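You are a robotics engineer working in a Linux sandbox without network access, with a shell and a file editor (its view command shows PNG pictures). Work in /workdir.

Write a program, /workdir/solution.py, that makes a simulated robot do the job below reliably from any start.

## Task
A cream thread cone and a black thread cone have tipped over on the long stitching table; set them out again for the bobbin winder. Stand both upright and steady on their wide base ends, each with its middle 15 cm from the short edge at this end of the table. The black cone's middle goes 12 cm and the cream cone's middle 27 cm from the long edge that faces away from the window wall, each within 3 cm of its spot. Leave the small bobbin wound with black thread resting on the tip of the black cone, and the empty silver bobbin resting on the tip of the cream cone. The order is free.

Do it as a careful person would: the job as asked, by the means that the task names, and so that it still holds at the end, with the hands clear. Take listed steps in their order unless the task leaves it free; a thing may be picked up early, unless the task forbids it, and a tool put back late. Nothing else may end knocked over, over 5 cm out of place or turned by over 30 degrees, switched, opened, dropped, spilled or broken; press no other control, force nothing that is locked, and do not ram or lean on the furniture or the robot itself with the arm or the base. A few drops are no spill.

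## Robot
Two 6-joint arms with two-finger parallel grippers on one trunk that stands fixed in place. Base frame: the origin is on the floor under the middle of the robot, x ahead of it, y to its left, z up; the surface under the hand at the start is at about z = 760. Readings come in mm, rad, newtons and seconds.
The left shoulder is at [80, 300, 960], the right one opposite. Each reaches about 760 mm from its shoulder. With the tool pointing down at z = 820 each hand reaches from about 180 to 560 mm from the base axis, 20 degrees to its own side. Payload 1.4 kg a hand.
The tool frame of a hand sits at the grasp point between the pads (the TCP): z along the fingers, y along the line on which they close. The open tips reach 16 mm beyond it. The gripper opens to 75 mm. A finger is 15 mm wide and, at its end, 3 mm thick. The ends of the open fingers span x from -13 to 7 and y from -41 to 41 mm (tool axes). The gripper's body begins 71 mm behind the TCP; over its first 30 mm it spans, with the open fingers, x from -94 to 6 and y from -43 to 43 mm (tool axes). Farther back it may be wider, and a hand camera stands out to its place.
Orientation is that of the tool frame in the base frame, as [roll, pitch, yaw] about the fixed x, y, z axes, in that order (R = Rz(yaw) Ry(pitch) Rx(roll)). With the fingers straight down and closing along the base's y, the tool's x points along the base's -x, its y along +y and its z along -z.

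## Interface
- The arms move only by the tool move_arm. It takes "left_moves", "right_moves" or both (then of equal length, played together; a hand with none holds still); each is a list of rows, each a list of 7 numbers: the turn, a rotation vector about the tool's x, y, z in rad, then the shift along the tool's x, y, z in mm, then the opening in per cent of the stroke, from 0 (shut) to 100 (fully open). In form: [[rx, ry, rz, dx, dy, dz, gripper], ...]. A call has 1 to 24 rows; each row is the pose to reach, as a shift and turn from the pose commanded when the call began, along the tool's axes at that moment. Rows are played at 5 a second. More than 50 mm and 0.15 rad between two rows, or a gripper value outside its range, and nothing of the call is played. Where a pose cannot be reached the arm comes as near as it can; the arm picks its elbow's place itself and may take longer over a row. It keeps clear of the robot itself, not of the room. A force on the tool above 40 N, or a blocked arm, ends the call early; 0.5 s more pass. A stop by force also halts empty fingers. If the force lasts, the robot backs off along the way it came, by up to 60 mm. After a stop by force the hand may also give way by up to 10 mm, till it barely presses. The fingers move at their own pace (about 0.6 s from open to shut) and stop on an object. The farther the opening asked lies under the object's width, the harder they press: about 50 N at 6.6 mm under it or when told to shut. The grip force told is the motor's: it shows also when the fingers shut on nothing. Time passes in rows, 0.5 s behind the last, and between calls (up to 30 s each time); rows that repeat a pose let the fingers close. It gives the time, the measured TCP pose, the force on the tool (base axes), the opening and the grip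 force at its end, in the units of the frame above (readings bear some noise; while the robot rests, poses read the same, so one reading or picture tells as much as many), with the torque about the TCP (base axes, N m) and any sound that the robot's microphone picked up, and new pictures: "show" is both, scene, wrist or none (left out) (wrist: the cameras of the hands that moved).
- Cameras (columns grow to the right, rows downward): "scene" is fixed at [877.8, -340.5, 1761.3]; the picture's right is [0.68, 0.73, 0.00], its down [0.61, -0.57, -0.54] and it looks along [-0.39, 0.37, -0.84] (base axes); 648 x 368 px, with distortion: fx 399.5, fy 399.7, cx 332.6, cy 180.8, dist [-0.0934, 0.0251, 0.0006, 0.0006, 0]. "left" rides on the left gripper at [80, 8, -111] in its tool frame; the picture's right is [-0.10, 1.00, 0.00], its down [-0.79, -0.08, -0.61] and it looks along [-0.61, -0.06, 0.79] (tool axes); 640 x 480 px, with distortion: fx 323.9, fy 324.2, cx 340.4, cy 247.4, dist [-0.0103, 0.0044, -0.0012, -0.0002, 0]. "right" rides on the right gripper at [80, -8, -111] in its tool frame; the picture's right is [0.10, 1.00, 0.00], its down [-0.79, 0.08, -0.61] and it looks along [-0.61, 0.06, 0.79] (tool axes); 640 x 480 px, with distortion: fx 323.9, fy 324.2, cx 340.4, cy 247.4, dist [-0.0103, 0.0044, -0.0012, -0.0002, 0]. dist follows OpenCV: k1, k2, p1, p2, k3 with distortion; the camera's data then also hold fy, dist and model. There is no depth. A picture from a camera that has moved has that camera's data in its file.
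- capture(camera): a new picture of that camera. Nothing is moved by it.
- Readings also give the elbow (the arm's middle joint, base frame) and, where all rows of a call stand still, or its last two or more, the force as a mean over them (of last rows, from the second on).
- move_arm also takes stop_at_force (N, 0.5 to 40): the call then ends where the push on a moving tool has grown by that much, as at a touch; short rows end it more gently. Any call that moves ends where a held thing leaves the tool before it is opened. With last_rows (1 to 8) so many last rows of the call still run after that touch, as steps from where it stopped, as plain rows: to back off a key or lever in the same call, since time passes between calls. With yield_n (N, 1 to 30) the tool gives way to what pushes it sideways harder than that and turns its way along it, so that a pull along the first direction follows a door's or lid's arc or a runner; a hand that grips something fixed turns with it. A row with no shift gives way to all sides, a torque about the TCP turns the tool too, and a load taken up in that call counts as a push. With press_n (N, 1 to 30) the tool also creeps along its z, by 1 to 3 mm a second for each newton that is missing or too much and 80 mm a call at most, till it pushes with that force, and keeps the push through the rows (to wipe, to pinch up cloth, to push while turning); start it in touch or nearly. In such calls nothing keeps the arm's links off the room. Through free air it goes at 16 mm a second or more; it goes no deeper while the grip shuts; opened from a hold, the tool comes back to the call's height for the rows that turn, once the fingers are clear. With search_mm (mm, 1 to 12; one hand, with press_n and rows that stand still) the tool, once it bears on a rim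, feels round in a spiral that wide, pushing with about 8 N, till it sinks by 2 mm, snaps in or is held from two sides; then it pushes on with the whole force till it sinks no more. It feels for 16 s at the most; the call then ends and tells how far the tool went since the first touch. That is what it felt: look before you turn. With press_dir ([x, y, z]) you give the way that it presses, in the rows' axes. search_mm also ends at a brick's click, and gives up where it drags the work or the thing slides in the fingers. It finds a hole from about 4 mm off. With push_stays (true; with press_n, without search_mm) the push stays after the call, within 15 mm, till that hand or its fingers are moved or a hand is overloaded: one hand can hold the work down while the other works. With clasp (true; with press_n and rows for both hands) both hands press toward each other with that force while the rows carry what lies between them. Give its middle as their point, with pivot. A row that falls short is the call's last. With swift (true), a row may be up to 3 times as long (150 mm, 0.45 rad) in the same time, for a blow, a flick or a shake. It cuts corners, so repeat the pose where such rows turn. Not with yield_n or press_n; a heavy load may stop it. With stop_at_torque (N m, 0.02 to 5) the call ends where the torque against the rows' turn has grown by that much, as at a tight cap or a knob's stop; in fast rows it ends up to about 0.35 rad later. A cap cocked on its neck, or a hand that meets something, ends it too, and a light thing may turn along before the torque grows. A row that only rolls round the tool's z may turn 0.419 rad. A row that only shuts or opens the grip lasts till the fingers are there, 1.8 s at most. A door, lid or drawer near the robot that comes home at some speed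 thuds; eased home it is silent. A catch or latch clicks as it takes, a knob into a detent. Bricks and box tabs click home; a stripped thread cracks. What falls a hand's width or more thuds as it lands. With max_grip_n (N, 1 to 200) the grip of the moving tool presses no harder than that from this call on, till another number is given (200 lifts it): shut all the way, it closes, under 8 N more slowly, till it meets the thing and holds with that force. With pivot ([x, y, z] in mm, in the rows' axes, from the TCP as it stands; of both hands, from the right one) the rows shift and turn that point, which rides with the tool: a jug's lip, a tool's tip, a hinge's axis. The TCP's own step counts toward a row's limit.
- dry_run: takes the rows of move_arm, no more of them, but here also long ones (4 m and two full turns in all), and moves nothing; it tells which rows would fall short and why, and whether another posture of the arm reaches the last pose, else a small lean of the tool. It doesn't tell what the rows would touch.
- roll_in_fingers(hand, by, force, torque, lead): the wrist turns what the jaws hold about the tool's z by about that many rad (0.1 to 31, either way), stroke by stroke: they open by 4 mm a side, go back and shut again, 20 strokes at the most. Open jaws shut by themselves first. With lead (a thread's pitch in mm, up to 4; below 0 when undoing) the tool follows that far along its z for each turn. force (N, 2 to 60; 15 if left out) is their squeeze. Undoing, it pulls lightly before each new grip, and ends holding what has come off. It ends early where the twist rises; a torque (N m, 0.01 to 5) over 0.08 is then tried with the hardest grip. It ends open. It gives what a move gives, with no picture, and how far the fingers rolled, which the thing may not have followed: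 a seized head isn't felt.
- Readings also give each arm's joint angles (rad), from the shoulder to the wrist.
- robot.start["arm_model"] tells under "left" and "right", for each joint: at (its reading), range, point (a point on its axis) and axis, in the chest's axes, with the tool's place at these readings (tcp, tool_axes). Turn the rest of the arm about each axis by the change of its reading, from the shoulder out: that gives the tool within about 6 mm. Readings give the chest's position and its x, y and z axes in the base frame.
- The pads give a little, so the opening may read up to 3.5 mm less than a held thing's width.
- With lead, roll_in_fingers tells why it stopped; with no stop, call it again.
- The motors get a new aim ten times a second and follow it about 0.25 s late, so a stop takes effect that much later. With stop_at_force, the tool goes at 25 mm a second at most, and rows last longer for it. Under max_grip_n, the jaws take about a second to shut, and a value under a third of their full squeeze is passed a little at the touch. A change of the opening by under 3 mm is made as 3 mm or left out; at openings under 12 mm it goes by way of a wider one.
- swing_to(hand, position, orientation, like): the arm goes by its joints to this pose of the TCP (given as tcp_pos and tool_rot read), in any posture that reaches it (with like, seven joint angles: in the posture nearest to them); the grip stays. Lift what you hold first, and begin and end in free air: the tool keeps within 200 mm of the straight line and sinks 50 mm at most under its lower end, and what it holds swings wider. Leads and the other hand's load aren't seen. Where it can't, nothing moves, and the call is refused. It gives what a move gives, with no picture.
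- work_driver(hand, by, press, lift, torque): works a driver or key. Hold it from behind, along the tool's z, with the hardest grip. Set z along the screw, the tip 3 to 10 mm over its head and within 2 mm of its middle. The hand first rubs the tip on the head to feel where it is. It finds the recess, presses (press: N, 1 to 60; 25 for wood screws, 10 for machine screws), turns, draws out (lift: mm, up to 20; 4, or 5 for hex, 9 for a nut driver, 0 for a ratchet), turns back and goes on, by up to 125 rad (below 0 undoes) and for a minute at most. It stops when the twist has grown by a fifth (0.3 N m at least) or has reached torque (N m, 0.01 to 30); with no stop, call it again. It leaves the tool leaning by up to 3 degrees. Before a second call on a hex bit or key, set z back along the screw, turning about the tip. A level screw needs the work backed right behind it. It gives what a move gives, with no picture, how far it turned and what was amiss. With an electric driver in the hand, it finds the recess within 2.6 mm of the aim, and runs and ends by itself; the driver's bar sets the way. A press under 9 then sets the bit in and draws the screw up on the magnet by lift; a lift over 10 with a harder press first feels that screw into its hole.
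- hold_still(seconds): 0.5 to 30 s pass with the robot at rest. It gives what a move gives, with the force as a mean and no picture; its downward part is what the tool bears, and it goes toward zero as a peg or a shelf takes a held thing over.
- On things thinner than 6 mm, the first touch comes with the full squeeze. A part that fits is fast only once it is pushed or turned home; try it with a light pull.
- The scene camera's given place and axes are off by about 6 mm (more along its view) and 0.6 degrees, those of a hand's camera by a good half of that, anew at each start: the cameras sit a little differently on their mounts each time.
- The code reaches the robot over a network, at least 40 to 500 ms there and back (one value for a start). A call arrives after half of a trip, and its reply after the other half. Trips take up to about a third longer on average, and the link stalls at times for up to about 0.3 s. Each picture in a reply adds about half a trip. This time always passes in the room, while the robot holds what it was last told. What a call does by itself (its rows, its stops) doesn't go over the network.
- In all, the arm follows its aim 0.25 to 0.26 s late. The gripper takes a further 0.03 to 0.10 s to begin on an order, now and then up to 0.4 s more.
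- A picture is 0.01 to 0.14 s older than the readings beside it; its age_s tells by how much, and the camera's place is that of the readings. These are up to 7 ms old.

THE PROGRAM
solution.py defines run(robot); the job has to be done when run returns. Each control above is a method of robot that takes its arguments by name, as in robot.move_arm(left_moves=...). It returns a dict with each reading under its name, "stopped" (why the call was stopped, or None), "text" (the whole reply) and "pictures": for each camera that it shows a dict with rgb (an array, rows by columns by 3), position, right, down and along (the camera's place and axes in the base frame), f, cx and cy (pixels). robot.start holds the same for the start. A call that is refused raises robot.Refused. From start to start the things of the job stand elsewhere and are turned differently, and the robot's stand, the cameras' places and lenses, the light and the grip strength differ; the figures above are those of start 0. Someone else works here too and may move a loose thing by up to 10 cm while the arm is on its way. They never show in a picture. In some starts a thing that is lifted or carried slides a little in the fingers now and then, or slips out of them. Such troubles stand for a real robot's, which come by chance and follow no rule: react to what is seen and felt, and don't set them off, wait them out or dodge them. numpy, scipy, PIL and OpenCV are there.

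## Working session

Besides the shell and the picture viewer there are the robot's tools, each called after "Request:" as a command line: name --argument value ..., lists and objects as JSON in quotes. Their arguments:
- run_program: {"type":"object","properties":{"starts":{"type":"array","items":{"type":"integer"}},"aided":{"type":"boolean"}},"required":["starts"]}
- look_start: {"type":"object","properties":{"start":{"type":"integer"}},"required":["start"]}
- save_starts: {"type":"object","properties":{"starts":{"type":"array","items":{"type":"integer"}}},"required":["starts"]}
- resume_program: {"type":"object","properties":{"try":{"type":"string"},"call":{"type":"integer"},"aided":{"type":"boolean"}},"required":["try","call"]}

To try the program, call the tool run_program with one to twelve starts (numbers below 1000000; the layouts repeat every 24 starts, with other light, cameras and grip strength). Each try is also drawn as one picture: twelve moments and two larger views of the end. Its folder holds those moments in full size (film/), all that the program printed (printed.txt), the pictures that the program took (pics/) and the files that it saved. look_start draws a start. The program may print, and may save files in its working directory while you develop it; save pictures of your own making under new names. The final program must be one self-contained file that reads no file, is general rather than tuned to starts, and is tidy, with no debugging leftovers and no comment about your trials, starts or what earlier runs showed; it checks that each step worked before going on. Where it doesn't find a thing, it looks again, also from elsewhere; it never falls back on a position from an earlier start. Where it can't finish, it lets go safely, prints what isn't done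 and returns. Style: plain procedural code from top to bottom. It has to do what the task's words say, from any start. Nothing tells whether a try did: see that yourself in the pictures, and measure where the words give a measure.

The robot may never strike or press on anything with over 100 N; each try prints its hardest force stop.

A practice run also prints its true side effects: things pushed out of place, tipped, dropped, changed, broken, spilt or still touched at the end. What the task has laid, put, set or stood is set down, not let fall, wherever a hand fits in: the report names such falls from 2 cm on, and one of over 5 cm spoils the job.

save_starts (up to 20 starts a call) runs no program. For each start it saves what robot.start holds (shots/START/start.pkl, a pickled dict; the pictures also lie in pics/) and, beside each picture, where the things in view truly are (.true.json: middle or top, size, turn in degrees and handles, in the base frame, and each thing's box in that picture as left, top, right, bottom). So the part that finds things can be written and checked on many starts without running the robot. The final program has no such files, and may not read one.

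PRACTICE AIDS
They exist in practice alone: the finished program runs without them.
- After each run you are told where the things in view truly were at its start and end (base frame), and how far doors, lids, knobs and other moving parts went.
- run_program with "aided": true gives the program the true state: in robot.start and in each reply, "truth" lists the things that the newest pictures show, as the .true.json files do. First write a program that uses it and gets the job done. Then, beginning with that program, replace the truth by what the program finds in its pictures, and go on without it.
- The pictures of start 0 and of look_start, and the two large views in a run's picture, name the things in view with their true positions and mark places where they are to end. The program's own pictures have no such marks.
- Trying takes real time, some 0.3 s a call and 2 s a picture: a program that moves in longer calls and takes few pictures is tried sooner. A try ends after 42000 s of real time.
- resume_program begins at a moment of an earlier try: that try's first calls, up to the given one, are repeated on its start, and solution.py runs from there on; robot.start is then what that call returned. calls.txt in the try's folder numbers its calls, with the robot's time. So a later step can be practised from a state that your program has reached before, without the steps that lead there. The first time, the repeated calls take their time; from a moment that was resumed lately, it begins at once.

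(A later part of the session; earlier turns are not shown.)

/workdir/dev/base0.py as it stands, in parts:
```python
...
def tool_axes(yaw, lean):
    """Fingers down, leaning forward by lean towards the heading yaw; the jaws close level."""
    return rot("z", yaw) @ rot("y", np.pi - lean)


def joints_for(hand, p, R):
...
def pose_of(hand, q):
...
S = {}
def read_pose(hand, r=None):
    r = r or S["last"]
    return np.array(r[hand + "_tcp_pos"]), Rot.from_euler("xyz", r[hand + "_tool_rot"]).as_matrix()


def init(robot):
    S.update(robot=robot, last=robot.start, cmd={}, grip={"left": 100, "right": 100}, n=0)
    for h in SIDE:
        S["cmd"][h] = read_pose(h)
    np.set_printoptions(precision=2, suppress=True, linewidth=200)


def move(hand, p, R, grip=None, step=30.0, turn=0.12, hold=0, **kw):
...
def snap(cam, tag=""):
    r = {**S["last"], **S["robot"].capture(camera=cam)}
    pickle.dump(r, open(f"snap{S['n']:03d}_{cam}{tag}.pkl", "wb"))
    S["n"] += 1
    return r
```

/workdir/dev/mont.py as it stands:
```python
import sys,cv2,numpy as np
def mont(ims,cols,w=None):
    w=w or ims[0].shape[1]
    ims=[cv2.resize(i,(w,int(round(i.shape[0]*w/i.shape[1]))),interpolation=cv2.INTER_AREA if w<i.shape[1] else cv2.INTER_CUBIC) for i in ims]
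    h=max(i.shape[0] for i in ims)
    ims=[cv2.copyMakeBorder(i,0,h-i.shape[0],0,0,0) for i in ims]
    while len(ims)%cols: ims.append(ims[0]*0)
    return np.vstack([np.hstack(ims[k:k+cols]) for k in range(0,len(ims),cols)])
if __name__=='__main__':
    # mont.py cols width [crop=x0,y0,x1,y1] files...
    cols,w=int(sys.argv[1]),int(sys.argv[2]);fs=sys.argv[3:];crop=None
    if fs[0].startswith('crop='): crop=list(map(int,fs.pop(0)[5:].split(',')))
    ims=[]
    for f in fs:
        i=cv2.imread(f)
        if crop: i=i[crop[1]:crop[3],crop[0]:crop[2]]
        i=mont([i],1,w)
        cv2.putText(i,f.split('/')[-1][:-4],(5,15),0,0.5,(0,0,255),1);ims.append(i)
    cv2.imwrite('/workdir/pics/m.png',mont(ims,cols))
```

View /workdir/runs/004_start0/film.png

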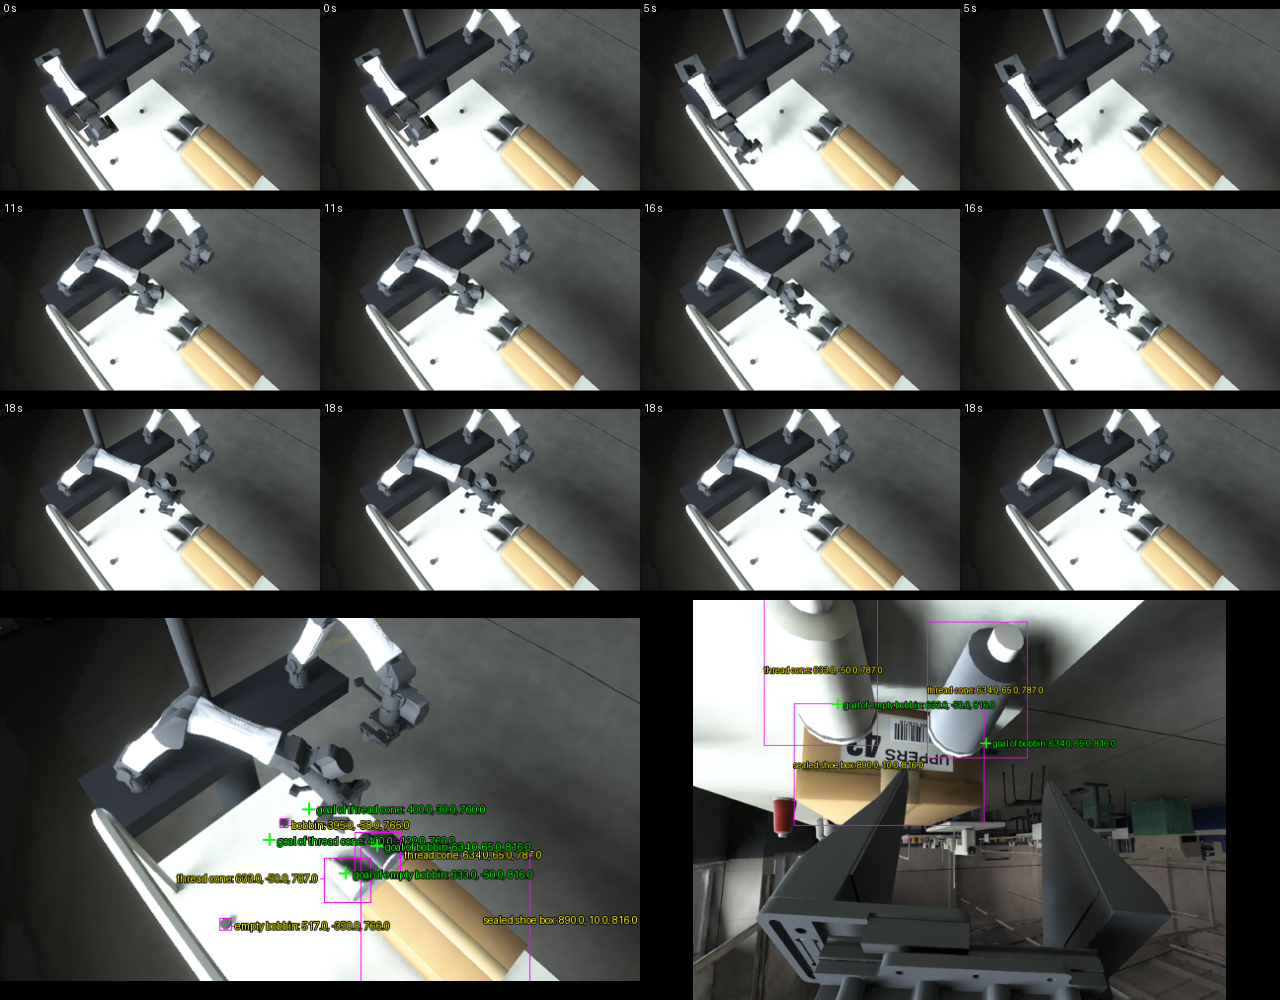

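```bash
cd /workdir; python3 dev/mont.py 3 560 runs/004_start0/pics/0{03,05,08,12,14,17,19,22,24}_right.png; cat runs/004_start0/calls.txt | head -12; python3 -c "
import pickle
for k in (1,2):
  r=pickle.load(open(f'runs/004_start0/snap00{k}_right.pkl','rb'));print({a:b for a,b in r.items() if not a.startswith('left') and a not in('pictures','truth','text')})
r=pickle.load(open(f'runs/004_start0/snap009_right.pkl','rb'));print(r['truth'])
"
```

```text
1 0.8 s move_arm
2 2.4 s move_arm
3 2.5 s capture
4 3.5 s move_arm
5 3.6 s capture
6 5.4 s move_arm
7 5.5 s capture
8 7.6 s move_arm
9 7.7 s capture
10 9.5 s move_arm
11 9.6 s capture
12 10.4 s move_arm
{'stopped': None, 'time_s': 3.5, 'right_tcp_pos': [527.8, -342.6, 821.7], 'right_tool_rot': [-3.129, 0.225, -3.138], 'right_force': [0.5, 1.3, 4.5], 'right_moment': [-0.06, 0.07, -0.04], 'right_opening': 75.0, 'right_grasp_force': 0.1, 'right_joint angles': [-0.086, 0.84, 0.0, 1.253, 0.822, 1.564, -0.086], 'right_elbow': [275.9, -318.1, 1135.8], "right joints allow a turn about the tool's z of": [2.094, -1.92], 'the right forearm leant on something, up to 9 N': '', 'chest position': [-0.2, 0.3, 959.9], 'chest axes': [[1.0, 0.0, 0.0002], [0.0, 1.0, -0.0003], [-0.0002, 0.0003, 1.0]], 'taken': ''}
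{'stopped': None, 'time_s': 5.4, 'right_tcp_pos': [519.1, -328.9, 806.5], 'right_tool_rot': [3.142, 0.684, -3.105], 'right_force': [8.7, 3.7, -2.4], 'right_moment': [-0.05, 0.14, -0.04], 'right_opening': 75.0, 'right_grasp_force': 0.1, 'right_joint angles': [-0.08, 0.531, 0.0, 2.004, -0.075, 1.496, -0.091], 'right_elbow': [213.0, -312.1, 1187.9], "right joints allow a turn about the tool's z of": [2.094, -1.92], 'the right forearm leant on something, up to 23 N': '', 'chest position': [0.1, 0.2, 959.9], 'chest axes': [[1.0, 0.0, -0.0001], [0.0, 1.0, -0.0003], [0.0001, 0.0003, 1.0]], 'taken': ''}
[{'name': 'thread cone', 'centre': [633.0, -50.0, 787.0], 'size': [66.0, 66.0, 125.0], 'yaw': -90.0, 'tilt': 96, 'foot_top_z': [739.0, 835.0]}, {'name': 'thread cone', 'centre': [634.0, 65.0, 787.0], 'size': [66.0, 66.0, 125.0], 'yaw': -90.0, 'tilt': 96, 'foot_top_z': [742.0, 832.0]}, {'name': 'empty bobbin', 'centre': [517.0, -350.0, 766.0], 'size': [26.0, 25.0, 12.0], 'yaw': -13.0, 'tilt': 0, 'foot_top_z': [760.0, 772.0]}, {'name': 'bobbin', 'centre': [395.0, -58.0, 765.0], 'size': [24.0, 24.0, 11.0], 'yaw': 120.0, 'tilt': 0, 'foot_top_z': [760.0, 771.0]}, {'name': 'sealed shoe box', 'centre': [890.0, 10.0, 816.0], 'size': [194.0, 324.0, 112.0], 'yaw': -90.0, 'tilt': 0, 'foot_top_z': [760.0, 872.0]}]
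```

View /workdir/pics/m.png

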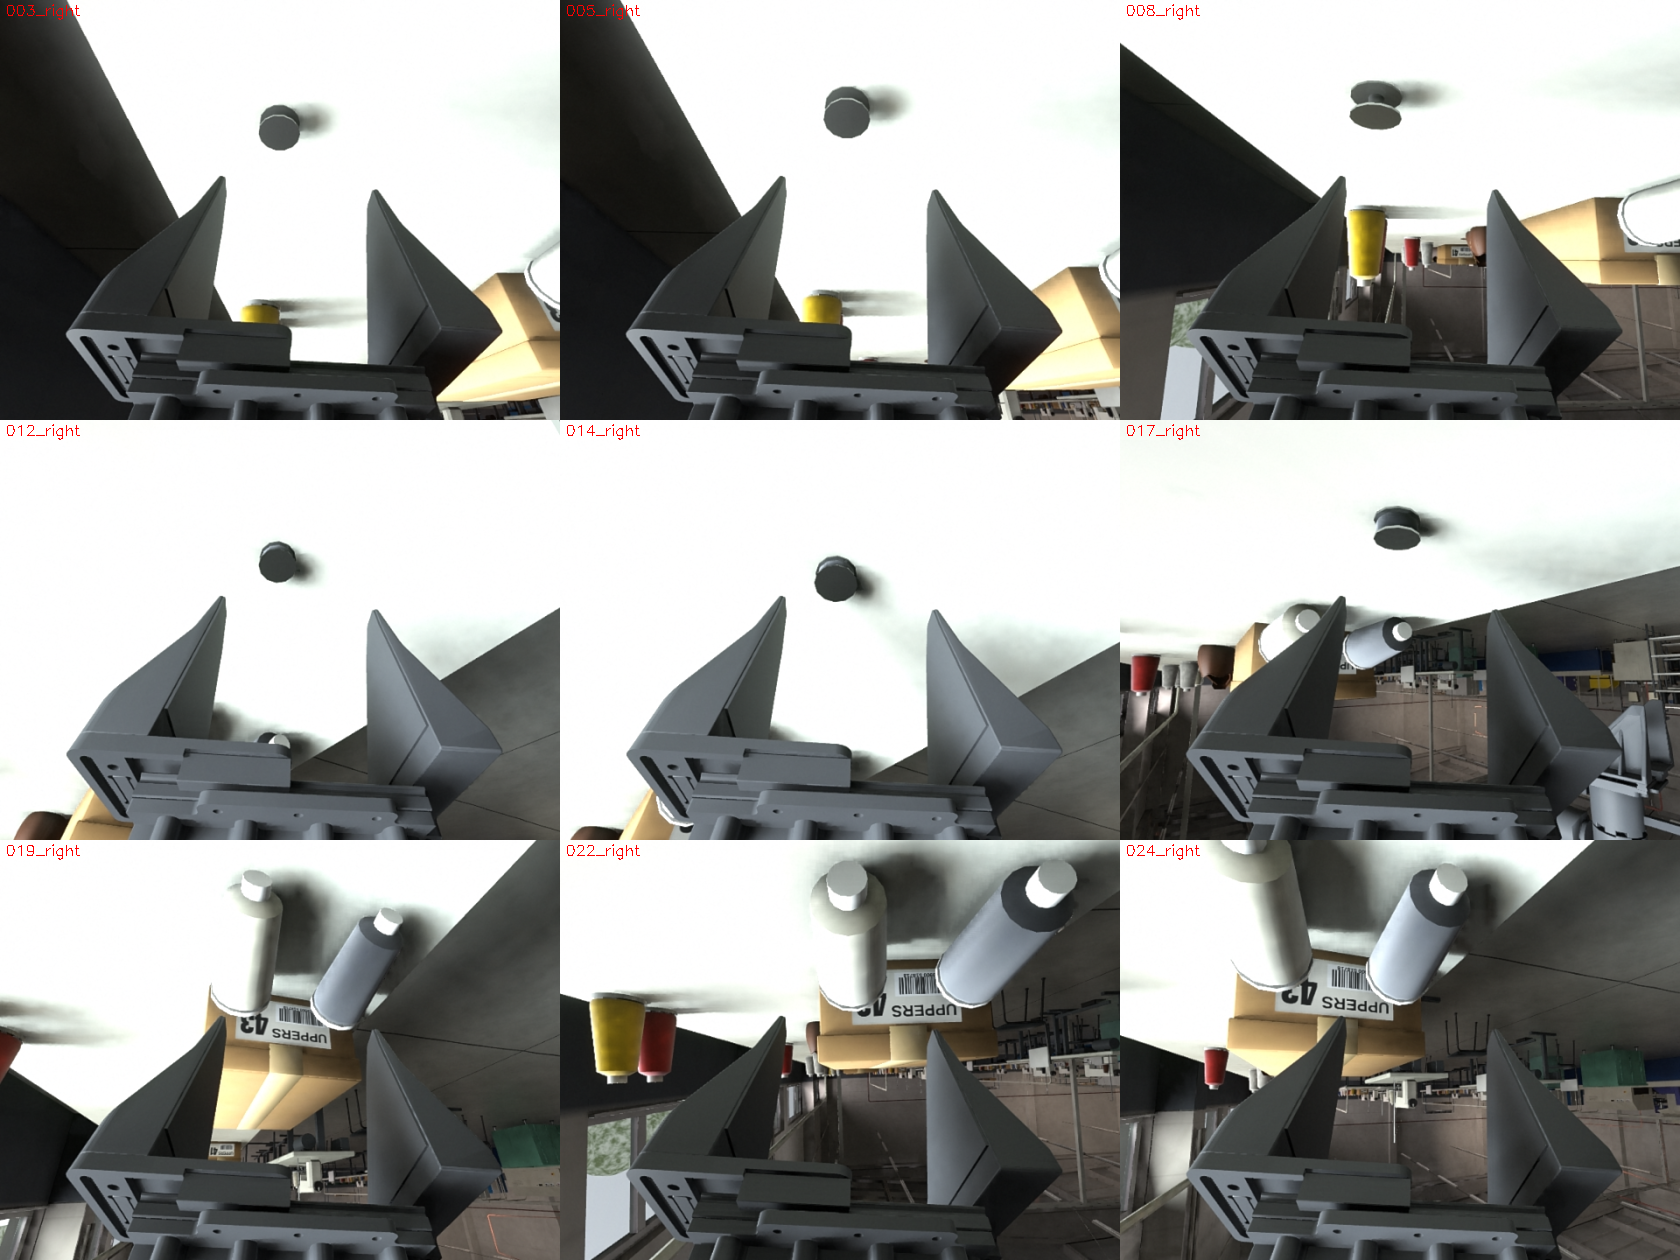

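```bash
cd /workdir
python3 -c "
import cv2,numpy as np,sys
sys.path.insert(0,'dev');from mont import mont
L=lambda n:cv2.imread(f'runs/004_start0/pics/{n}_right.png')
a=[L('005')[88:168,288:368],L('008')[80:160,252:332],L('014')[142:222,274:354],L('017')[84:164,278:358]]
b=[L('022')[10:210,260:610],L('019')[20:220,190:540]]
cv2.imwrite('pics/m.png',np.vstack([mont(a,4,400),mont(b,2,800)]))
"
```

```text
(no output)
```

View /workdir/pics/m.png

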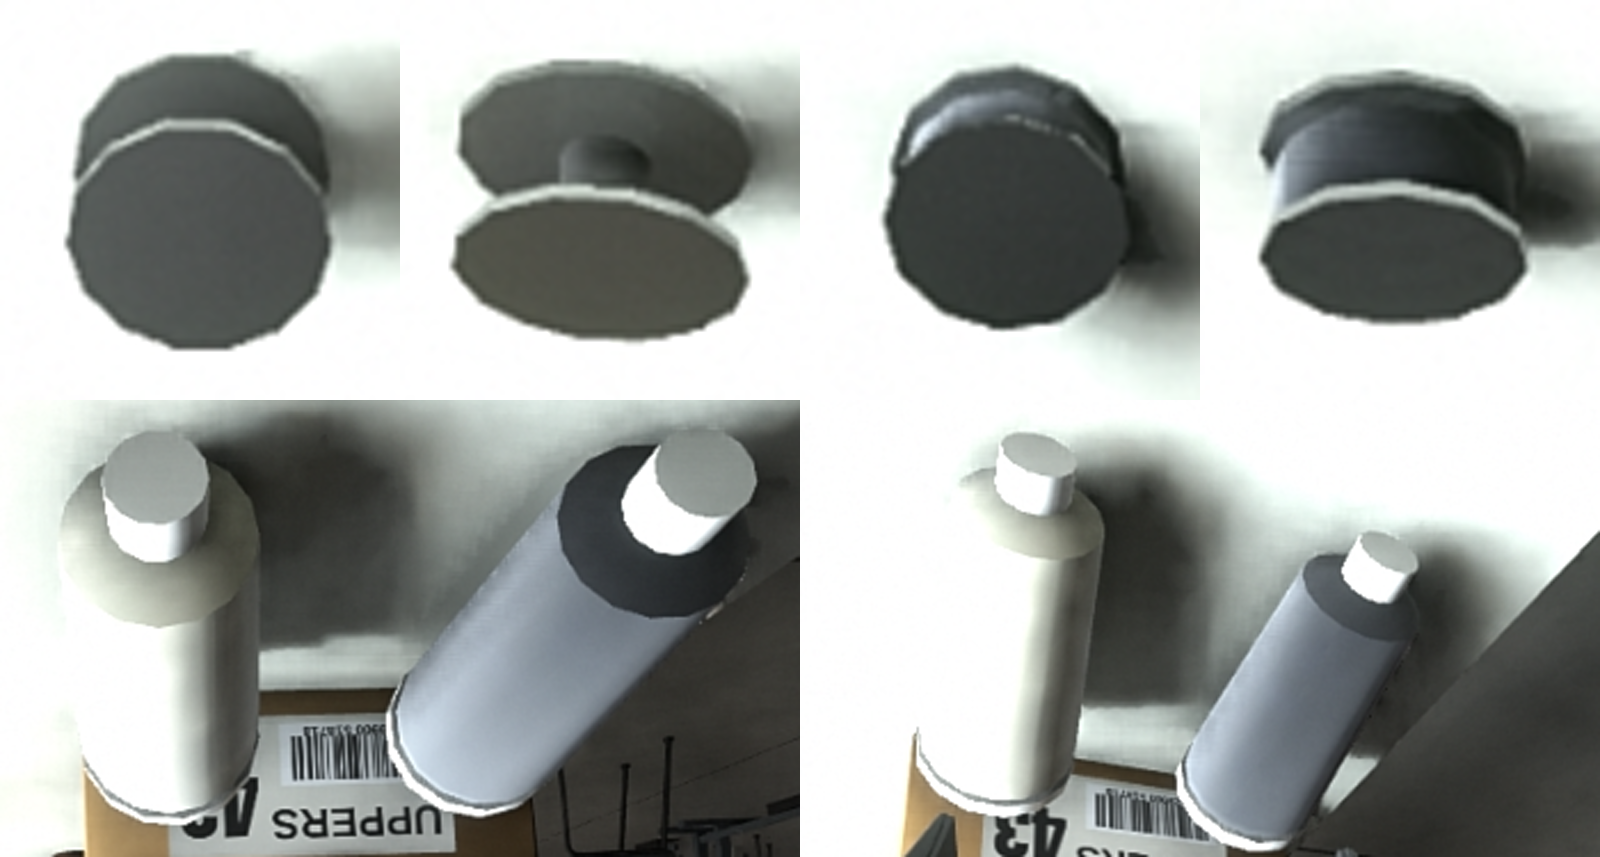

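```bash
cd /workdir; cat > dev/e2.py <<'EOF'

def truth(name, near=None):
    r = snap("scene")
    t = [x for x in r["truth"] if x["name"] == name]
    if near is not None:
        t.sort(key=lambda x: np.linalg.norm(np.array(x["centre"][:2]) - near[:2]))
    print("   TRUE", t[0])
    return t[0]


def run(robot):
    init(robot)
    d = np.radians
    move("right", (420, -100, 800), tool_axes(0, 0))
    move("left", (430, 120, 960), tool_axes(d(-90), d(65)))
    snap("left")
    move("right", (420, -100, 800), tool_axes(d(90), 0))
    snap("left")
    move("right", (420, -100, 800), tool_axes(d(90), 0), grip=30)
    snap("left"); snap("right")
    move("right", (420, -100, 800), tool_axes(d(90), 0), grip=0)
    snap("right")
    move("right", (420, 40, 880), tool_axes(0, 0), grip=30)
    snap("left")
    move("right", (420, -100, 860), tool_axes(0, 0), grip=100)
    move("left", (400, 300, 890), tool_axes(0, 0))
    h = "right"
    c = np.array([633.0, -50, 787]); ax = np.array([-np.sin(d(96)), 0, np.cos(d(96))])
    g = c + ax * 12
    R = tool_axes(0, d(45))
    move(h, g + [-20, 0, 80], R); snap(h)
    move(h, g + [0, 0, 30], R); snap(h)
    move(h, g, R, step=10); snap(h)
    move(h, g, R, grip=0, max_grip_n=40); snap(h)
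    truth("thread cone", g)
    move(h, g + [-10, 0, 40], R, step=15); snap(h)
    truth("thread cone", g)
    move(h, (470, -110, 860), tool_axes(d(-50), d(20))); snap(h)
    R = tool_axes(d(-80), d(-51))
    move(h, (400, -120, 860), R); snap(h)
    truth("thread cone", (400, -120))
    for z in range(850, 820, -4):
        move(h, (400, -120, z), R)
    snap(h); truth("thread cone", (400, -120))
    move(h, (400, -120, 832), R)
    move(h, (400, -120, 832), R, grip=100)
    snap(h); truth("thread cone", (400, -120))
    move(h, np.array((400, -120, 832)) - R[:, 2] * 90, R)
    snap(h); truth("thread cone", (400, -120))
    for p, yaw, lean in [((400, -120, 930), 0, 0), ((400, -120, 915), 28, 0), ((400, -120, 915), 28, 20), ((400, -120, 915), 28, 40), ((340, -150, 890), 28, 50)]:
        move(h, p, tool_axes(d(yaw), d(lean))); snap(h)
EOF
cat dev/base0.py dev/e2.py > solution.py
```

```text
(no output)
```

Request:
run_program --starts '[3]' --aided true

```text
start 3: the program ran to its end; ended at 61 s after 58 calls; force stops 0; side effects: none; picture: runs/005_start3/film.png
truly, at the start (base frame, mm): thread cone middle [633.0, -50.0, 787.0], turned -90.0 degrees; thread cone middle [634.0, 65.0, 787.0], turned -90.0 degrees; empty bobbin middle [519.0, -267.0, 766.0], turned -122.0 degrees; bobbin middle [280.0, 125.0, 765.0], turned -97.0 degrees; thread cone middle [744.0, -290.0, 822.0], turned 29.0 degrees; thread cone middle [824.0, -290.0, 822.0], turned 12.0 degrees
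truly, at the end (base frame, mm): thread cone middle [660.0, -30.0, 786.0], turned -87.0 degrees; thread cone middle [634.0, 65.0, 787.0], turned -90.0 degrees; empty bobbin middle [519.0, -267.0, 766.0], turned -122.0 degrees; bobbin middle [280.0, 125.0, 765.0], turned -97.0 degrees; thread cone middle [744.0, -290.0, 822.0], turned 29.0 degrees
-1.02 16.19] F [6.4, -0.2, -0.3] open 0.0 45.4
   TRUE {'name': 'thread cone', 'centre': [660.0, -30.0, 786.0], 'size': [66.0, 66.0, 125.0], 'yaw': -87.0, 'tilt': 95, 'foot_top_z': [734.0, 838.0]}
t=41.4 right cmd [ 400. -120.  850.] err [ 44.2 -24.7 -10.6] [-0.17 -1.12 16.17] F [0.7, 0.7, 0.5] open 0.0 44.7
t=42.3 right cmd [ 400. -120.  846.] err [ 44.1 -24.7 -10.7] [-0.19 -1.08 16.1 ] F [-0.6, 0.5, 1.1] open 0.0 44.6
t=43.2 right cmd [ 400. -120.  842.] err [ 44.5 -24.7 -10.6] [-0.19 -1.08 16.1 ] F [-0.7, -0.3, 1.4] open 0.0 45.7
t=44.1 right cmd [ 400. -120.  838.] err [ 44.2 -24.7 -11.8] [-0.21 -1.02 16.08] F [-0.9, 0.5, 1.1] open 0.0 45.5
t=45.0 right cmd [ 400. -120.  834.] err [ 43.2 -24.8 -12.7] [-0.14 -0.53 16.15] F [-2.4, 0.1, 1.6] open 0.0 45.5
t=45.9 right cmd [ 400. -120.  830.] err [ 44.7 -24.7 -10.7] [-0.15 -1.19 16.09] F [-1.5, 0.4, 2.5] open 0.0 45.4
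t=46.9 right cmd [ 400. -120.  826.] err [ 44.  -24.8 -10.8] [-0.16 -0.8  16.13] F [-2.3, 0.8, 1.3] open 0.0 45.8
t=47.8 right cmd [ 400. -120.  822.] err [ 43.3 -24.9 -11.8] [-0.08 -0.7  16.1 ] F [-0.9, -0.4, 0.7] open 0.0 45.1
   TRUE {'name': 'thread cone', 'centre': [660.0, -30.0, 786.0], 'size': [66.0, 66.0, 125.0], 'yaw': -87.0, 'tilt': 95, 'foot_top_z': [734.0, 838.0]}
t=49.3 right cmd [ 400. -120.  832.] err [ 42.  -25.3 -20.9] [-0.08 -0.16 16.04] F [0.5, 0.5, -0.4] open 0.0 45.3
t=50.6 right cmd [ 400. -120.  832.] err [ 41.6 -26.  -18.5] [ 0.12 -0.02 16.24] F [2.6, -1.6, -1.5] open 75.0 0.1
   TRUE {'name': 'thread cone', 'centre': [660.0, -30.0, 786.0], 'size': [66.0, 66.0, 125.0], 'yaw': -87.0, 'tilt': 95, 'foot_top_z': [734.0, 838.0]}
t=52.3 right cmd [ 412.15 -188.88  888.64] err [ 47.35   9.38 -37.64] [ 0.22 -1.21 15.5 ] F [-2.8, -0.1, -0.5] open 75.0 0.1
   TRUE {'name': 'thread cone', 'centre': [660.0, -30.0, 786.0], 'size': [66.0, 66.0, 125.0], 'yaw': -87.0, 'tilt': 95, 'foot_top_z': [734.0, 838.0]}
t=54.0 right cmd [ 400. -120.  930.] err [ 51.7 -53.6 -85.1] [ 26.05  40.67 -52.42] F [7.3, -1.7, -2.1] open 75.0 0.0
t=56.1 right cmd [ 400. -120.  915.] err [ 48. -46. -72.] [ 25.96  39.46 -51.89] F [-1.9, -0.9, -0.9] open 75.0 0.1
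t=57.7 right cmd [ 400. -120.  915.] err [ 49.3 -44.  -77.4] [ 26.7   40.14 -51.34] F [8.7, -0.2, -1.7] open 75.0 0.1
t=59.3 right cmd [ 400. -120.  915.] err [ 48.6 -43.9 -77.2] [ 25.99  40.24 -51.65] F [4.1, 1.3, -1.5] open 75.0 0.0
t=60.9 right cmd [ 340. -150.  890.] err [ 50.5  19.5 -27.9] [ 26.18  40.02 -51.5 ] F [5.8, 0.0, -0.3] open 75.0 0.1
```

```bash
cd /workdir; head -22 runs/005_start3/printed.txt | cut -c1-170; ls runs/005_start3/pics/*.png | xargs -n1 basename | tr '\n' ' '; python3 -c "
import pickle,glob
std=None
for f in sorted(glob.glob('runs/005_start3/snap*')):
  r=pickle.load(open(f,'rb'))
  ex={a:b for a,b in r.items() if not a.startswith(('left_','right_','chest','left joints','right joints')) and a not in('pictures','truth','text','taken','time_s','stopped')}
  if ex: print(f[-18:],ex)
"; python3 dev/mont.py 3 560 $(ls runs/005_start3/pics/*.png | grep -v 000_ | head -9)
```

```text
t=2.2 right cmd [ 420. -100.  800.] err [-0.6  2.3  4.7] [ 0.72 -0.17  0.32] F [-8.0, -5.1, 1.5] open 75.0 0.0
t=6.2 left cmd [430. 120. 960.] err [-1.   3.1 -1. ] [ 0.54 -0.04  0.38] F [-7.6, -1.9, -1.4] open 75.0 0.1
t=9.9 right cmd [ 420. -100.  800.] err [-0.8 -1.8 -4.4] [-0.34  0.49 -0.7 ] F [4.8, 2.6, -0.6] open 75.0 0.1
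t=11.6 right cmd [ 420. -100.  800.] err [-0.8 -1.7 -4.3] [-0.28  0.49 -0.59] F [3.9, 2.4, -1.8] open 23.0 0.0
t=13.2 right cmd [ 420. -100.  800.] err [-0.9 -1.6 -4.3] [-0.28  0.49 -0.59] F [3.7, 2.8, -1.8] open 0.0 45.7
t=16.6 right cmd [420.  40. 880.] err [ -5.3 -30.6 -22.7] [-0.68  1.24 16.37] F [5.8, 3.7, 1.0] open 22.1 0.1
t=18.6 right cmd [ 420. -100.  860.] err [ 33.8 -22.7 -24.3] [-0.21  0.03 15.79] F [1.3, 0.8, -2.4] open 75.0 0.1
t=22.6 left cmd [400. 300. 890.] err [-1.5 -0.7  1.5] [-0.38 -0.34 -0.61] F [-5.7, 0.0, -1.0] open 75.0 0.0
t=24.7 right cmd [601.07 -50.   865.75] err [15.63 25.7  -9.15] [ 0.71 -0.52 15.91] F [-10.0, -5.4, -0.2] open 75.0 0.0
t=26.1 right cmd [621.07 -50.   815.75] err [20.23 36.5   7.15] [ 0.82 -2.3  15.91] F [-10.4, -4.7, 3.5] open 75.0 0.1
t=27.7 right cmd [621.07 -50.   785.75] err [33.73 40.6  34.95] [ 1.48 -6.16 15.44] F [-6.0, -1.3, 8.3] open 75.0 0.1
t=31.1 right cmd [621.07 -50.   785.75] err [27.63 44.7  16.05] [ 2.04 -4.58 16.64] F [-3.6, -0.7, 4.1] open 0.0 45.4
   TRUE {'name': 'thread cone', 'centre': [663.0, -23.0, 786.0], 'size': [66.0, 66.0, 125.0], 'yaw': -93.0, 'tilt': 95, 'foot_top_z': [734.0, 838.0]}
t=33.0 right cmd [611.07 -50.   825.75] err [ 15.23  33.7  -23.15] [ 0.58 -0.13 16.63] F [0.1, 1.0, -1.6] open 0.0 45.3
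   TRUE {'name': 'thread cone', 'centre': [661.0, -29.0, 786.0], 'size': [66.0, 66.0, 125.0], 'yaw': -88.0, 'tilt': 95, 'foot_top_z': [734.0, 838.0]}
t=36.3 right cmd [ 470. -110.  860.] err [ 36.4  -7.1 -18. ] [-0.14  0.13 16.26] F [-7.3, -3.7, -1.4] open 0.0 45.1
t=39.9 right cmd [ 400. -120.  860.] err [ 43.8 -24.5 -13.7] [-0.21 -1.02 16.19] F [6.4, -0.2, -0.3] open 0.0 45.4
   TRUE {'name': 'thread cone', 'centre': [660.0, -30.0, 786.0], 'size': [66.0, 66.0, 125.0], 'yaw': -87.0, 'tilt': 95, 'foot_top_z': [734.0, 838.0]}
t=41.4 right cmd [ 400. -120.  850.] err [ 44.2 -24.7 -10.6] [-0.17 -1.12 16.17] F [0.7, 0.7, 0.5] open 0.0 44.7
t=42.3 right cmd [ 400. -120.  846.] err [ 44.1 -24.7 -10.7] [-0.19 -1.08 16.1 ] F [-0.6, 0.5, 1.1] open 0.0 44.6
t=43.2 right cmd [ 400. -120.  842.] err [ 44.5 -24.7 -10.6] [-0.19 -1.08 16.1 ] F [-0.7, -0.3, 1.4] open 0.0 45.7
t=44.1 right cmd [ 400. -120.  838.] err [ 44.2 -24.7 -11.8] [-0.21 -1.02 16.08] F [-0.9, 0.5, 1.1] open 0.0 45.5
000_left.png 000_right.png 000_scene.png 004_left.png 006_left.png 009_left.png 010_right.png 012_right.png 015_left.png 020_right.png 022_right.png 025_right.png 027_right.png 028_scene.png 030_right.png 031_scene.png 033_right.png 036_right.png 037_scene.png 047_right.png 048_scene.png 051_right.png 052_scene.png 054_right.png 055_scene.png 057_right.png 059_right.png 061_right.png 064_right.png 066_right.png 3/snap005_left.pkl {'right hand out of reach, approached as far as the arm can': 'row 12 (row 12: joint 4 at its end (1 is at the shoulder); short by 8.0 mm and 0.052 rad)'}
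/snap020_right.pkl {'right hand out of reach, approached as far as the arm can': 'row 2 (row 2: joint 4 at its end (1 is at the shoulder); short by 12.0 mm and 0.0 rad)'}
/snap021_scene.pkl {'right hand out of reach, approached as far as the arm can': 'row 2 (row 2: joint 4 at its end (1 is at the shoulder); short by 12.0 mm and 0.0 rad)'}
/snap022_right.pkl {'right hand out of reach, approached as far as the arm can': 'row 2 (row 2: joint 4 at its end (1 is at the shoulder); short by 3.0 mm and 0.052 rad)'}
```

View /workdir/pics/m.png

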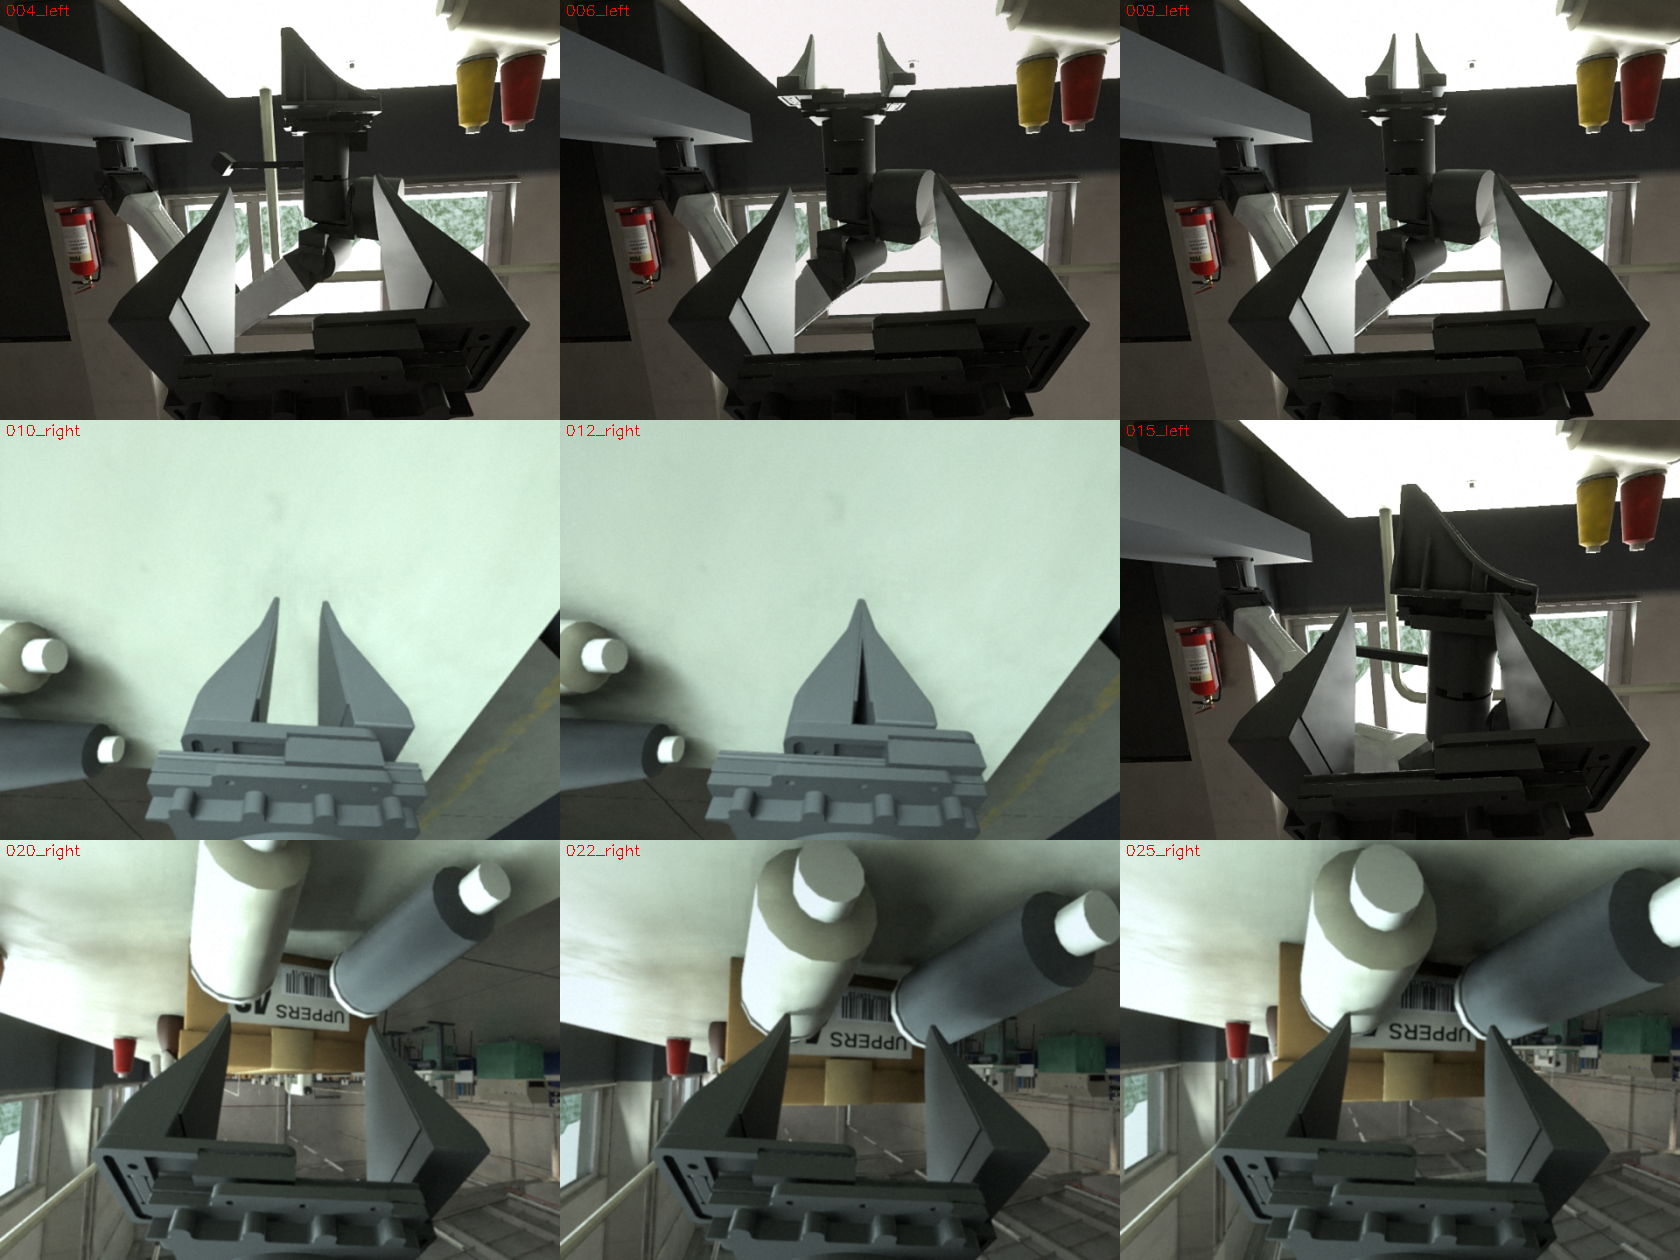

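```bash
cd /workdir
cat > dev/e3.py <<'EOF'

def run(robot):
    init(robot)
    d = np.radians
    h = "right"
    p, R = np.array((400, -120, 915.0)), tool_axes(d(20), d(15))
    q0 = joints_for(h, p, R)
    import io, contextlib
    def go(q):
        with contextlib.redirect_stdout(io.StringIO()):
            move(h, *pose_of(h, q))
        qr = joints_for(h, *read_pose(h))
        print(np.round((q - q0) * 1000).astype(int), np.round((qr - q0) * 1000, 0).astype(int), read_pose(h)[0] - p)
    go(q0)
    for k in [5, 10, 15, 20, 25, 30, 32, 34, 36, 38, 30, 20, 15, 10, 5, 0, -5, -10, -12, -14, 30, -30, 0]:
        go(q0 + k / 1000 * np.array([1, 1, -1, 1, 1, 1]))
    for k in range(2):
        r = S["last"] = robot.hold_still(seconds=5)
        print(read_pose(h)[0] - p)
    for pp in (p, p + [0, 0, 30], p):
        r = S["last"] = robot.swing_to(hand=h, position=list(pp), orientation=list(Rot.from_matrix(R).as_euler("xyz")))
        print("swing", r["time_s"], read_pose(h)[0] - pp, [k for k in r if not k.startswith(("left_", "right_"))])
    S["cmd"][h] = (p, R)
    for k in [0, 30, -30, 0]:
        go(q0 + k / 1000 * np.array([1, 1, -1, 1, 1, 1]))
EOF
cat dev/base0.py dev/e3.py > solution.py
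```

```text
(no output)
```

Request:
run_program --starts '[3,12]' --aided true

```text
start 3: the program ran to its end; ended at 41 s after 33 calls; force stops 0; side effects: none; picture: runs/006_start3/film.png
truly, at the start (base frame, mm): thread cone middle [633.0, -50.0, 787.0], turned -90.0 degrees; thread cone middle [634.0, 65.0, 787.0], turned -90.0 degrees; empty bobbin middle [519.0, -267.0, 766.0], turned -122.0 degrees; bobbin middle [280.0, 125.0, 765.0], turned -97.0 degrees; thread cone middle [744.0, -290.0, 822.0], turned 29.0 degrees; thread cone middle [824.0, -290.0, 822.0], turned 12.0 degrees
truly, at the end (base frame, mm): thread cone middle [633.0, -50.0, 787.0], turned -90.0 degrees; thread cone middle [634.0, 65.0, 787.0], turned -90.0 degrees; empty bobbin middle [519.0, -267.0, 766.0], turned -122.0 degrees; bobbin middle [280.0, 125.0, 765.0], turned -97.0 degrees; thread cone middle [744.0, -290.0, 822.0], turned 29.0 degrees
[0 0 0 0 0 0] [ 0 -1  3 10 -6 -3] [-3.4 -0.6 -0.6]
[ 5  5 -5  5  5  5] [ 1 -2  4  8 -5  2] [-3.4 -0.2 -0.5]
[ 10  10 -10  10  10  10] [ 8 -1  0 10  4  3] [-3.4  1.2  0. ]
[ 15  15 -15  15  15  15] [11  5 -9 15  8 11] [-2.9  2.5  0.1]
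[ 20  20 -20  20  20  20] [15  7 -9 16  8 14] [-3.6  3.6 -0.5]
[ 25  25 -25  25  25  25] [ 22  16 -18  22  17  15] [-3.8  5.2 -1.6]
[ 30  30 -30  30  30  30] [ 27  20 -19  24  23  25] [-4.6  6.2 -2.5]
[ 32  32 -32  32  32  32] [ 26  19 -19  24  20  24] [-4.5  6.2 -2.3]
[ 34  34 -34  34  34  34] [ 30  23 -23  27  24  27] [-4.9  7.5 -2.6]
[ 36  36 -36  36  36  36] [ 32  25 -24  28  24  30] [-5.2  8.  -3.3]
[ 38  38 -38  38  38  38] [ 35  29 -29  31  29  36] [-5.   8.7 -3.3]
[ 30  30 -30  30  30  30] [ 33  27 -28  27  31  38] [-4.   8.4 -2.9]
[ 20  20 -20  20  20  20] [ 24  28 -27  25  22  23] [-2.7  6.1 -3.6]
[ 15  15 -15  15  15  15] [ 21  25 -20  17  23  19] [-1.9  4.5 -4.2]
[ 10  10 -10  10  10  10] [ 11  23 -16  16  11  15] [-1.7  2.7 -4.4]
[ 5  5 -5  5  5  5] [ 6 14 -9 10  7 12] [-1.2  1.4 -2.9]
[0 0 0 0 0 0] [ 3 10 -3  2  1  4] [-0.6  0.8 -2.9]
[-5 -5  5 -5 -5 -5] [ 0  9 -3  1  1  1] [ 0.2 -0.1 -2.5]
[-10 -10  10 -10 -10 -10] [-7  3  4 -8 -2 -1] [ 1.5 -1.8 -2.1]
[-12 -12  12 -12 -12 -12] [-7  2  5 -8 -2 -1] [ 1.3 -1.9 -2.1]
[-14 -14  14 -14 -14 -14] [-11  -8  15 -18  -8 -11] [ 1.6 -2.8 -0.8]
[ 30  30 -30  30  30  30] [ 24  15 -17  23  21  26] [-4.5  5.5 -1.3]
[-30 -30  30 -30 -30 -30] [-27 -21  30 -30 -27 -25] [ 2.4 -6.4  0.2]
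[0 0 0 0 0 0] [ -2 -14  17  -8  -1  -2] [-1.8 -1.7  0.8]
[-1.7 -1.5  1. ]
[-1.5 -1.3  1.1]
swing 35.4 [-0.3 -1.3  1.1] ['stopped', 'text', 'time_s', 'chest position', 'chest axes', 'truth', 'pictures']
swing 36.4 [-0.9 -0.8 -5.1] ['stopped', 'text', 'time_s', 'chest position', 'chest axes', 'truth', 'pictures']
swing 37.4 [1.4 0.5 5.1] ['stopped', 'text', 'time_s', 'chest position', 'chest axes', 'truth', 'pictures']
[0 0 0 0 0 0] [-2 -8 -8  6 -3 -2] [1.3 0.4 5.1]
[ 30  30 -30  30  30  30] [ 29  17 -12  22  28  29] [-6.   5.7 -3.6]
[-30 -30  30 -30 -30 -30] [-29 -16  25 -28 -28 -28] [ 3.7 -6.9 -0.2]
[0 0 0 0 0 0] [ -4 -10  10  -4  -2  -3] [-0.8 -1.8  0.8]

start 12: the program ran to its end; ended at 50 s after 33 calls; force stops 0; side effects: none; picture: runs/006_start12/film.png
truly, at the start (base frame, mm): thread cone middle [633.0, -50.0, 787.0], turned -90.0 degrees; thread cone middle [634.0, 65.0, 787.0], turned -90.0 degrees; empty bobbin middle [504.0, -98.0, 766.0], turned -65.0 degrees; bobbin middle [394.0, 94.0, 765.0], turned 79.0 degrees; thread cone middle [797.0, -290.0, 822.0], turned 29.0 degrees
truly, at the end (base frame, mm): thread cone middle [633.0, -50.0, 787.0], turned -90.0 degrees; thread cone middle [634.0, 65.0, 787.0], turned -90.0 degrees; empty bobbin middle [504.0, -98.0, 766.0], turned -65.0 degrees; bobbin middle [394.0, 94.0, 765.0], turned 79.0 degrees; thread cone middle [797.0, -290.0, 822.0], turned 29.0 degrees
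[0 0 0 0 0 0] [ -5   1  10   3 -12  -6] [-3.2 -2.  -3.1]
[ 5  5 -5  5  5  5] [ 0  2  1  7 -2  1] [-2.1 -0.7 -1.3]
[ 10  10 -10  10  10  10] [ 6  2 -6 11  6  5] [-1.5  1.   0.6]
[ 15  15 -15  15  15  15] [ 9  3 -7 11  7  7] [-1.8  1.9  0.7]
[ 20  20 -20  20  20  20] [17  7 -8 12 15 16] [-3.   3.7 -0.7]
[ 25  25 -25  25  25  25] [ 20   9 -10  15  18  21] [-3.6  4.6 -0.7]
[ 30  30 -30  30  30  30] [ 24  22 -26  29  21  19] [-3.4  5.7 -1.4]
[ 32  32 -32  32  32  32] [ 27  22 -25  28  26  27] [-3.8  6.2 -1.8]
[ 34  34 -34  34  34  34] [ 29  24 -25  27  26  28] [-3.9  6.9 -2.4]
[ 36  36 -36  36  36  36] [ 30  26 -27  28  26  31] [-4.1  7.4 -2.8]
[ 38  38 -38  38  38  38] [ 32  28 -31  33  30  29] [-4.3  7.7 -2.5]
[ 30  30 -30  30  30  30] [ 29  28 -31  31  28  28] [-3.2  6.9 -2.5]
[ 20  20 -20  20  20  20] [ 21  28 -26  23  20  23] [-1.8  5.4 -3.6]
[ 15  15 -15  15  15  15] [ 17  27 -25  22  19  21] [-1.3  4.  -3.5]
[ 10  10 -10  10  10  10] [ 11  22 -17  15  12  10] [-0.9  2.6 -3.8]
[ 5  5 -5  5  5  5] [ 11  22 -17  15  12  10] [-0.9  2.5 -3.8]
[0 0 0 0 0 0] [  4  16 -11   8   5   6] [ 0.1  1.1 -2.9]
[-5 -5  5 -5 -5 -5] [-4 13 -7  4 -2 -5] [ 1.1 -1.1 -2.7]
[-10 -10  10 -10 -10 -10] [-9  7 -3  2 -8 -7] [ 1.1 -2.1 -1.7]
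[-12 -12  12 -12 -12 -12] [-9  7 -2  2 -8 -7] [ 1.1 -2.2 -1.8]
[-14 -14  14 -14 -14 -14] [-11   0   7  -7  -8  -9] [ 1.  -3.  -1.9]
[ 30  30 -30  30  30  30] [ 26  17 -19  24  26  26] [-3.8  5.5 -1.4]
[-30 -30  30 -30 -30 -30] [-26 -13  24 -23 -24 -27] [ 2.6 -7.  -1.3]
[0 0 0 0 0 0] [ -6 -10  11  -5  -8  -3] [-0.8 -1.8  1. ]
[-0.5 -1.5  1.1]
[-0.3 -1.3  1.2]
swing 42.7 [-0.5 -0.9  1.1] ['stopped', 'text', 'time_s', 'chest position', 'chest axes', 'truth', 'pictures']
swing 44.0 [-0.6 -1.4 -5.1] ['stopped', 'text', 'time_s', 'chest position', 'chest axes', 'truth', 'pictures']
swing 45.2 [1.  0.3 4.7] ['stopped', 'text', 'time_s', 'chest position', 'chest axes', 'truth', 'pictures']
[0 0 0 0 0 0] [ -3 -11  -3   1  -7  -2] [0.9 0.4 4.6]
[ 30  30 -30  30  30  30] [ 28  19 -17  23  26  27] [-4.9  6.  -2.8]
[-30 -30  30 -30 -30 -30] [-25 -20  29 -31 -21 -23] [ 3.  -6.4  0.2]
[0 0 0 0 0 0] [ -5 -12  10  -8  -4  -6] [ 0.1 -1.5  1.9]
```

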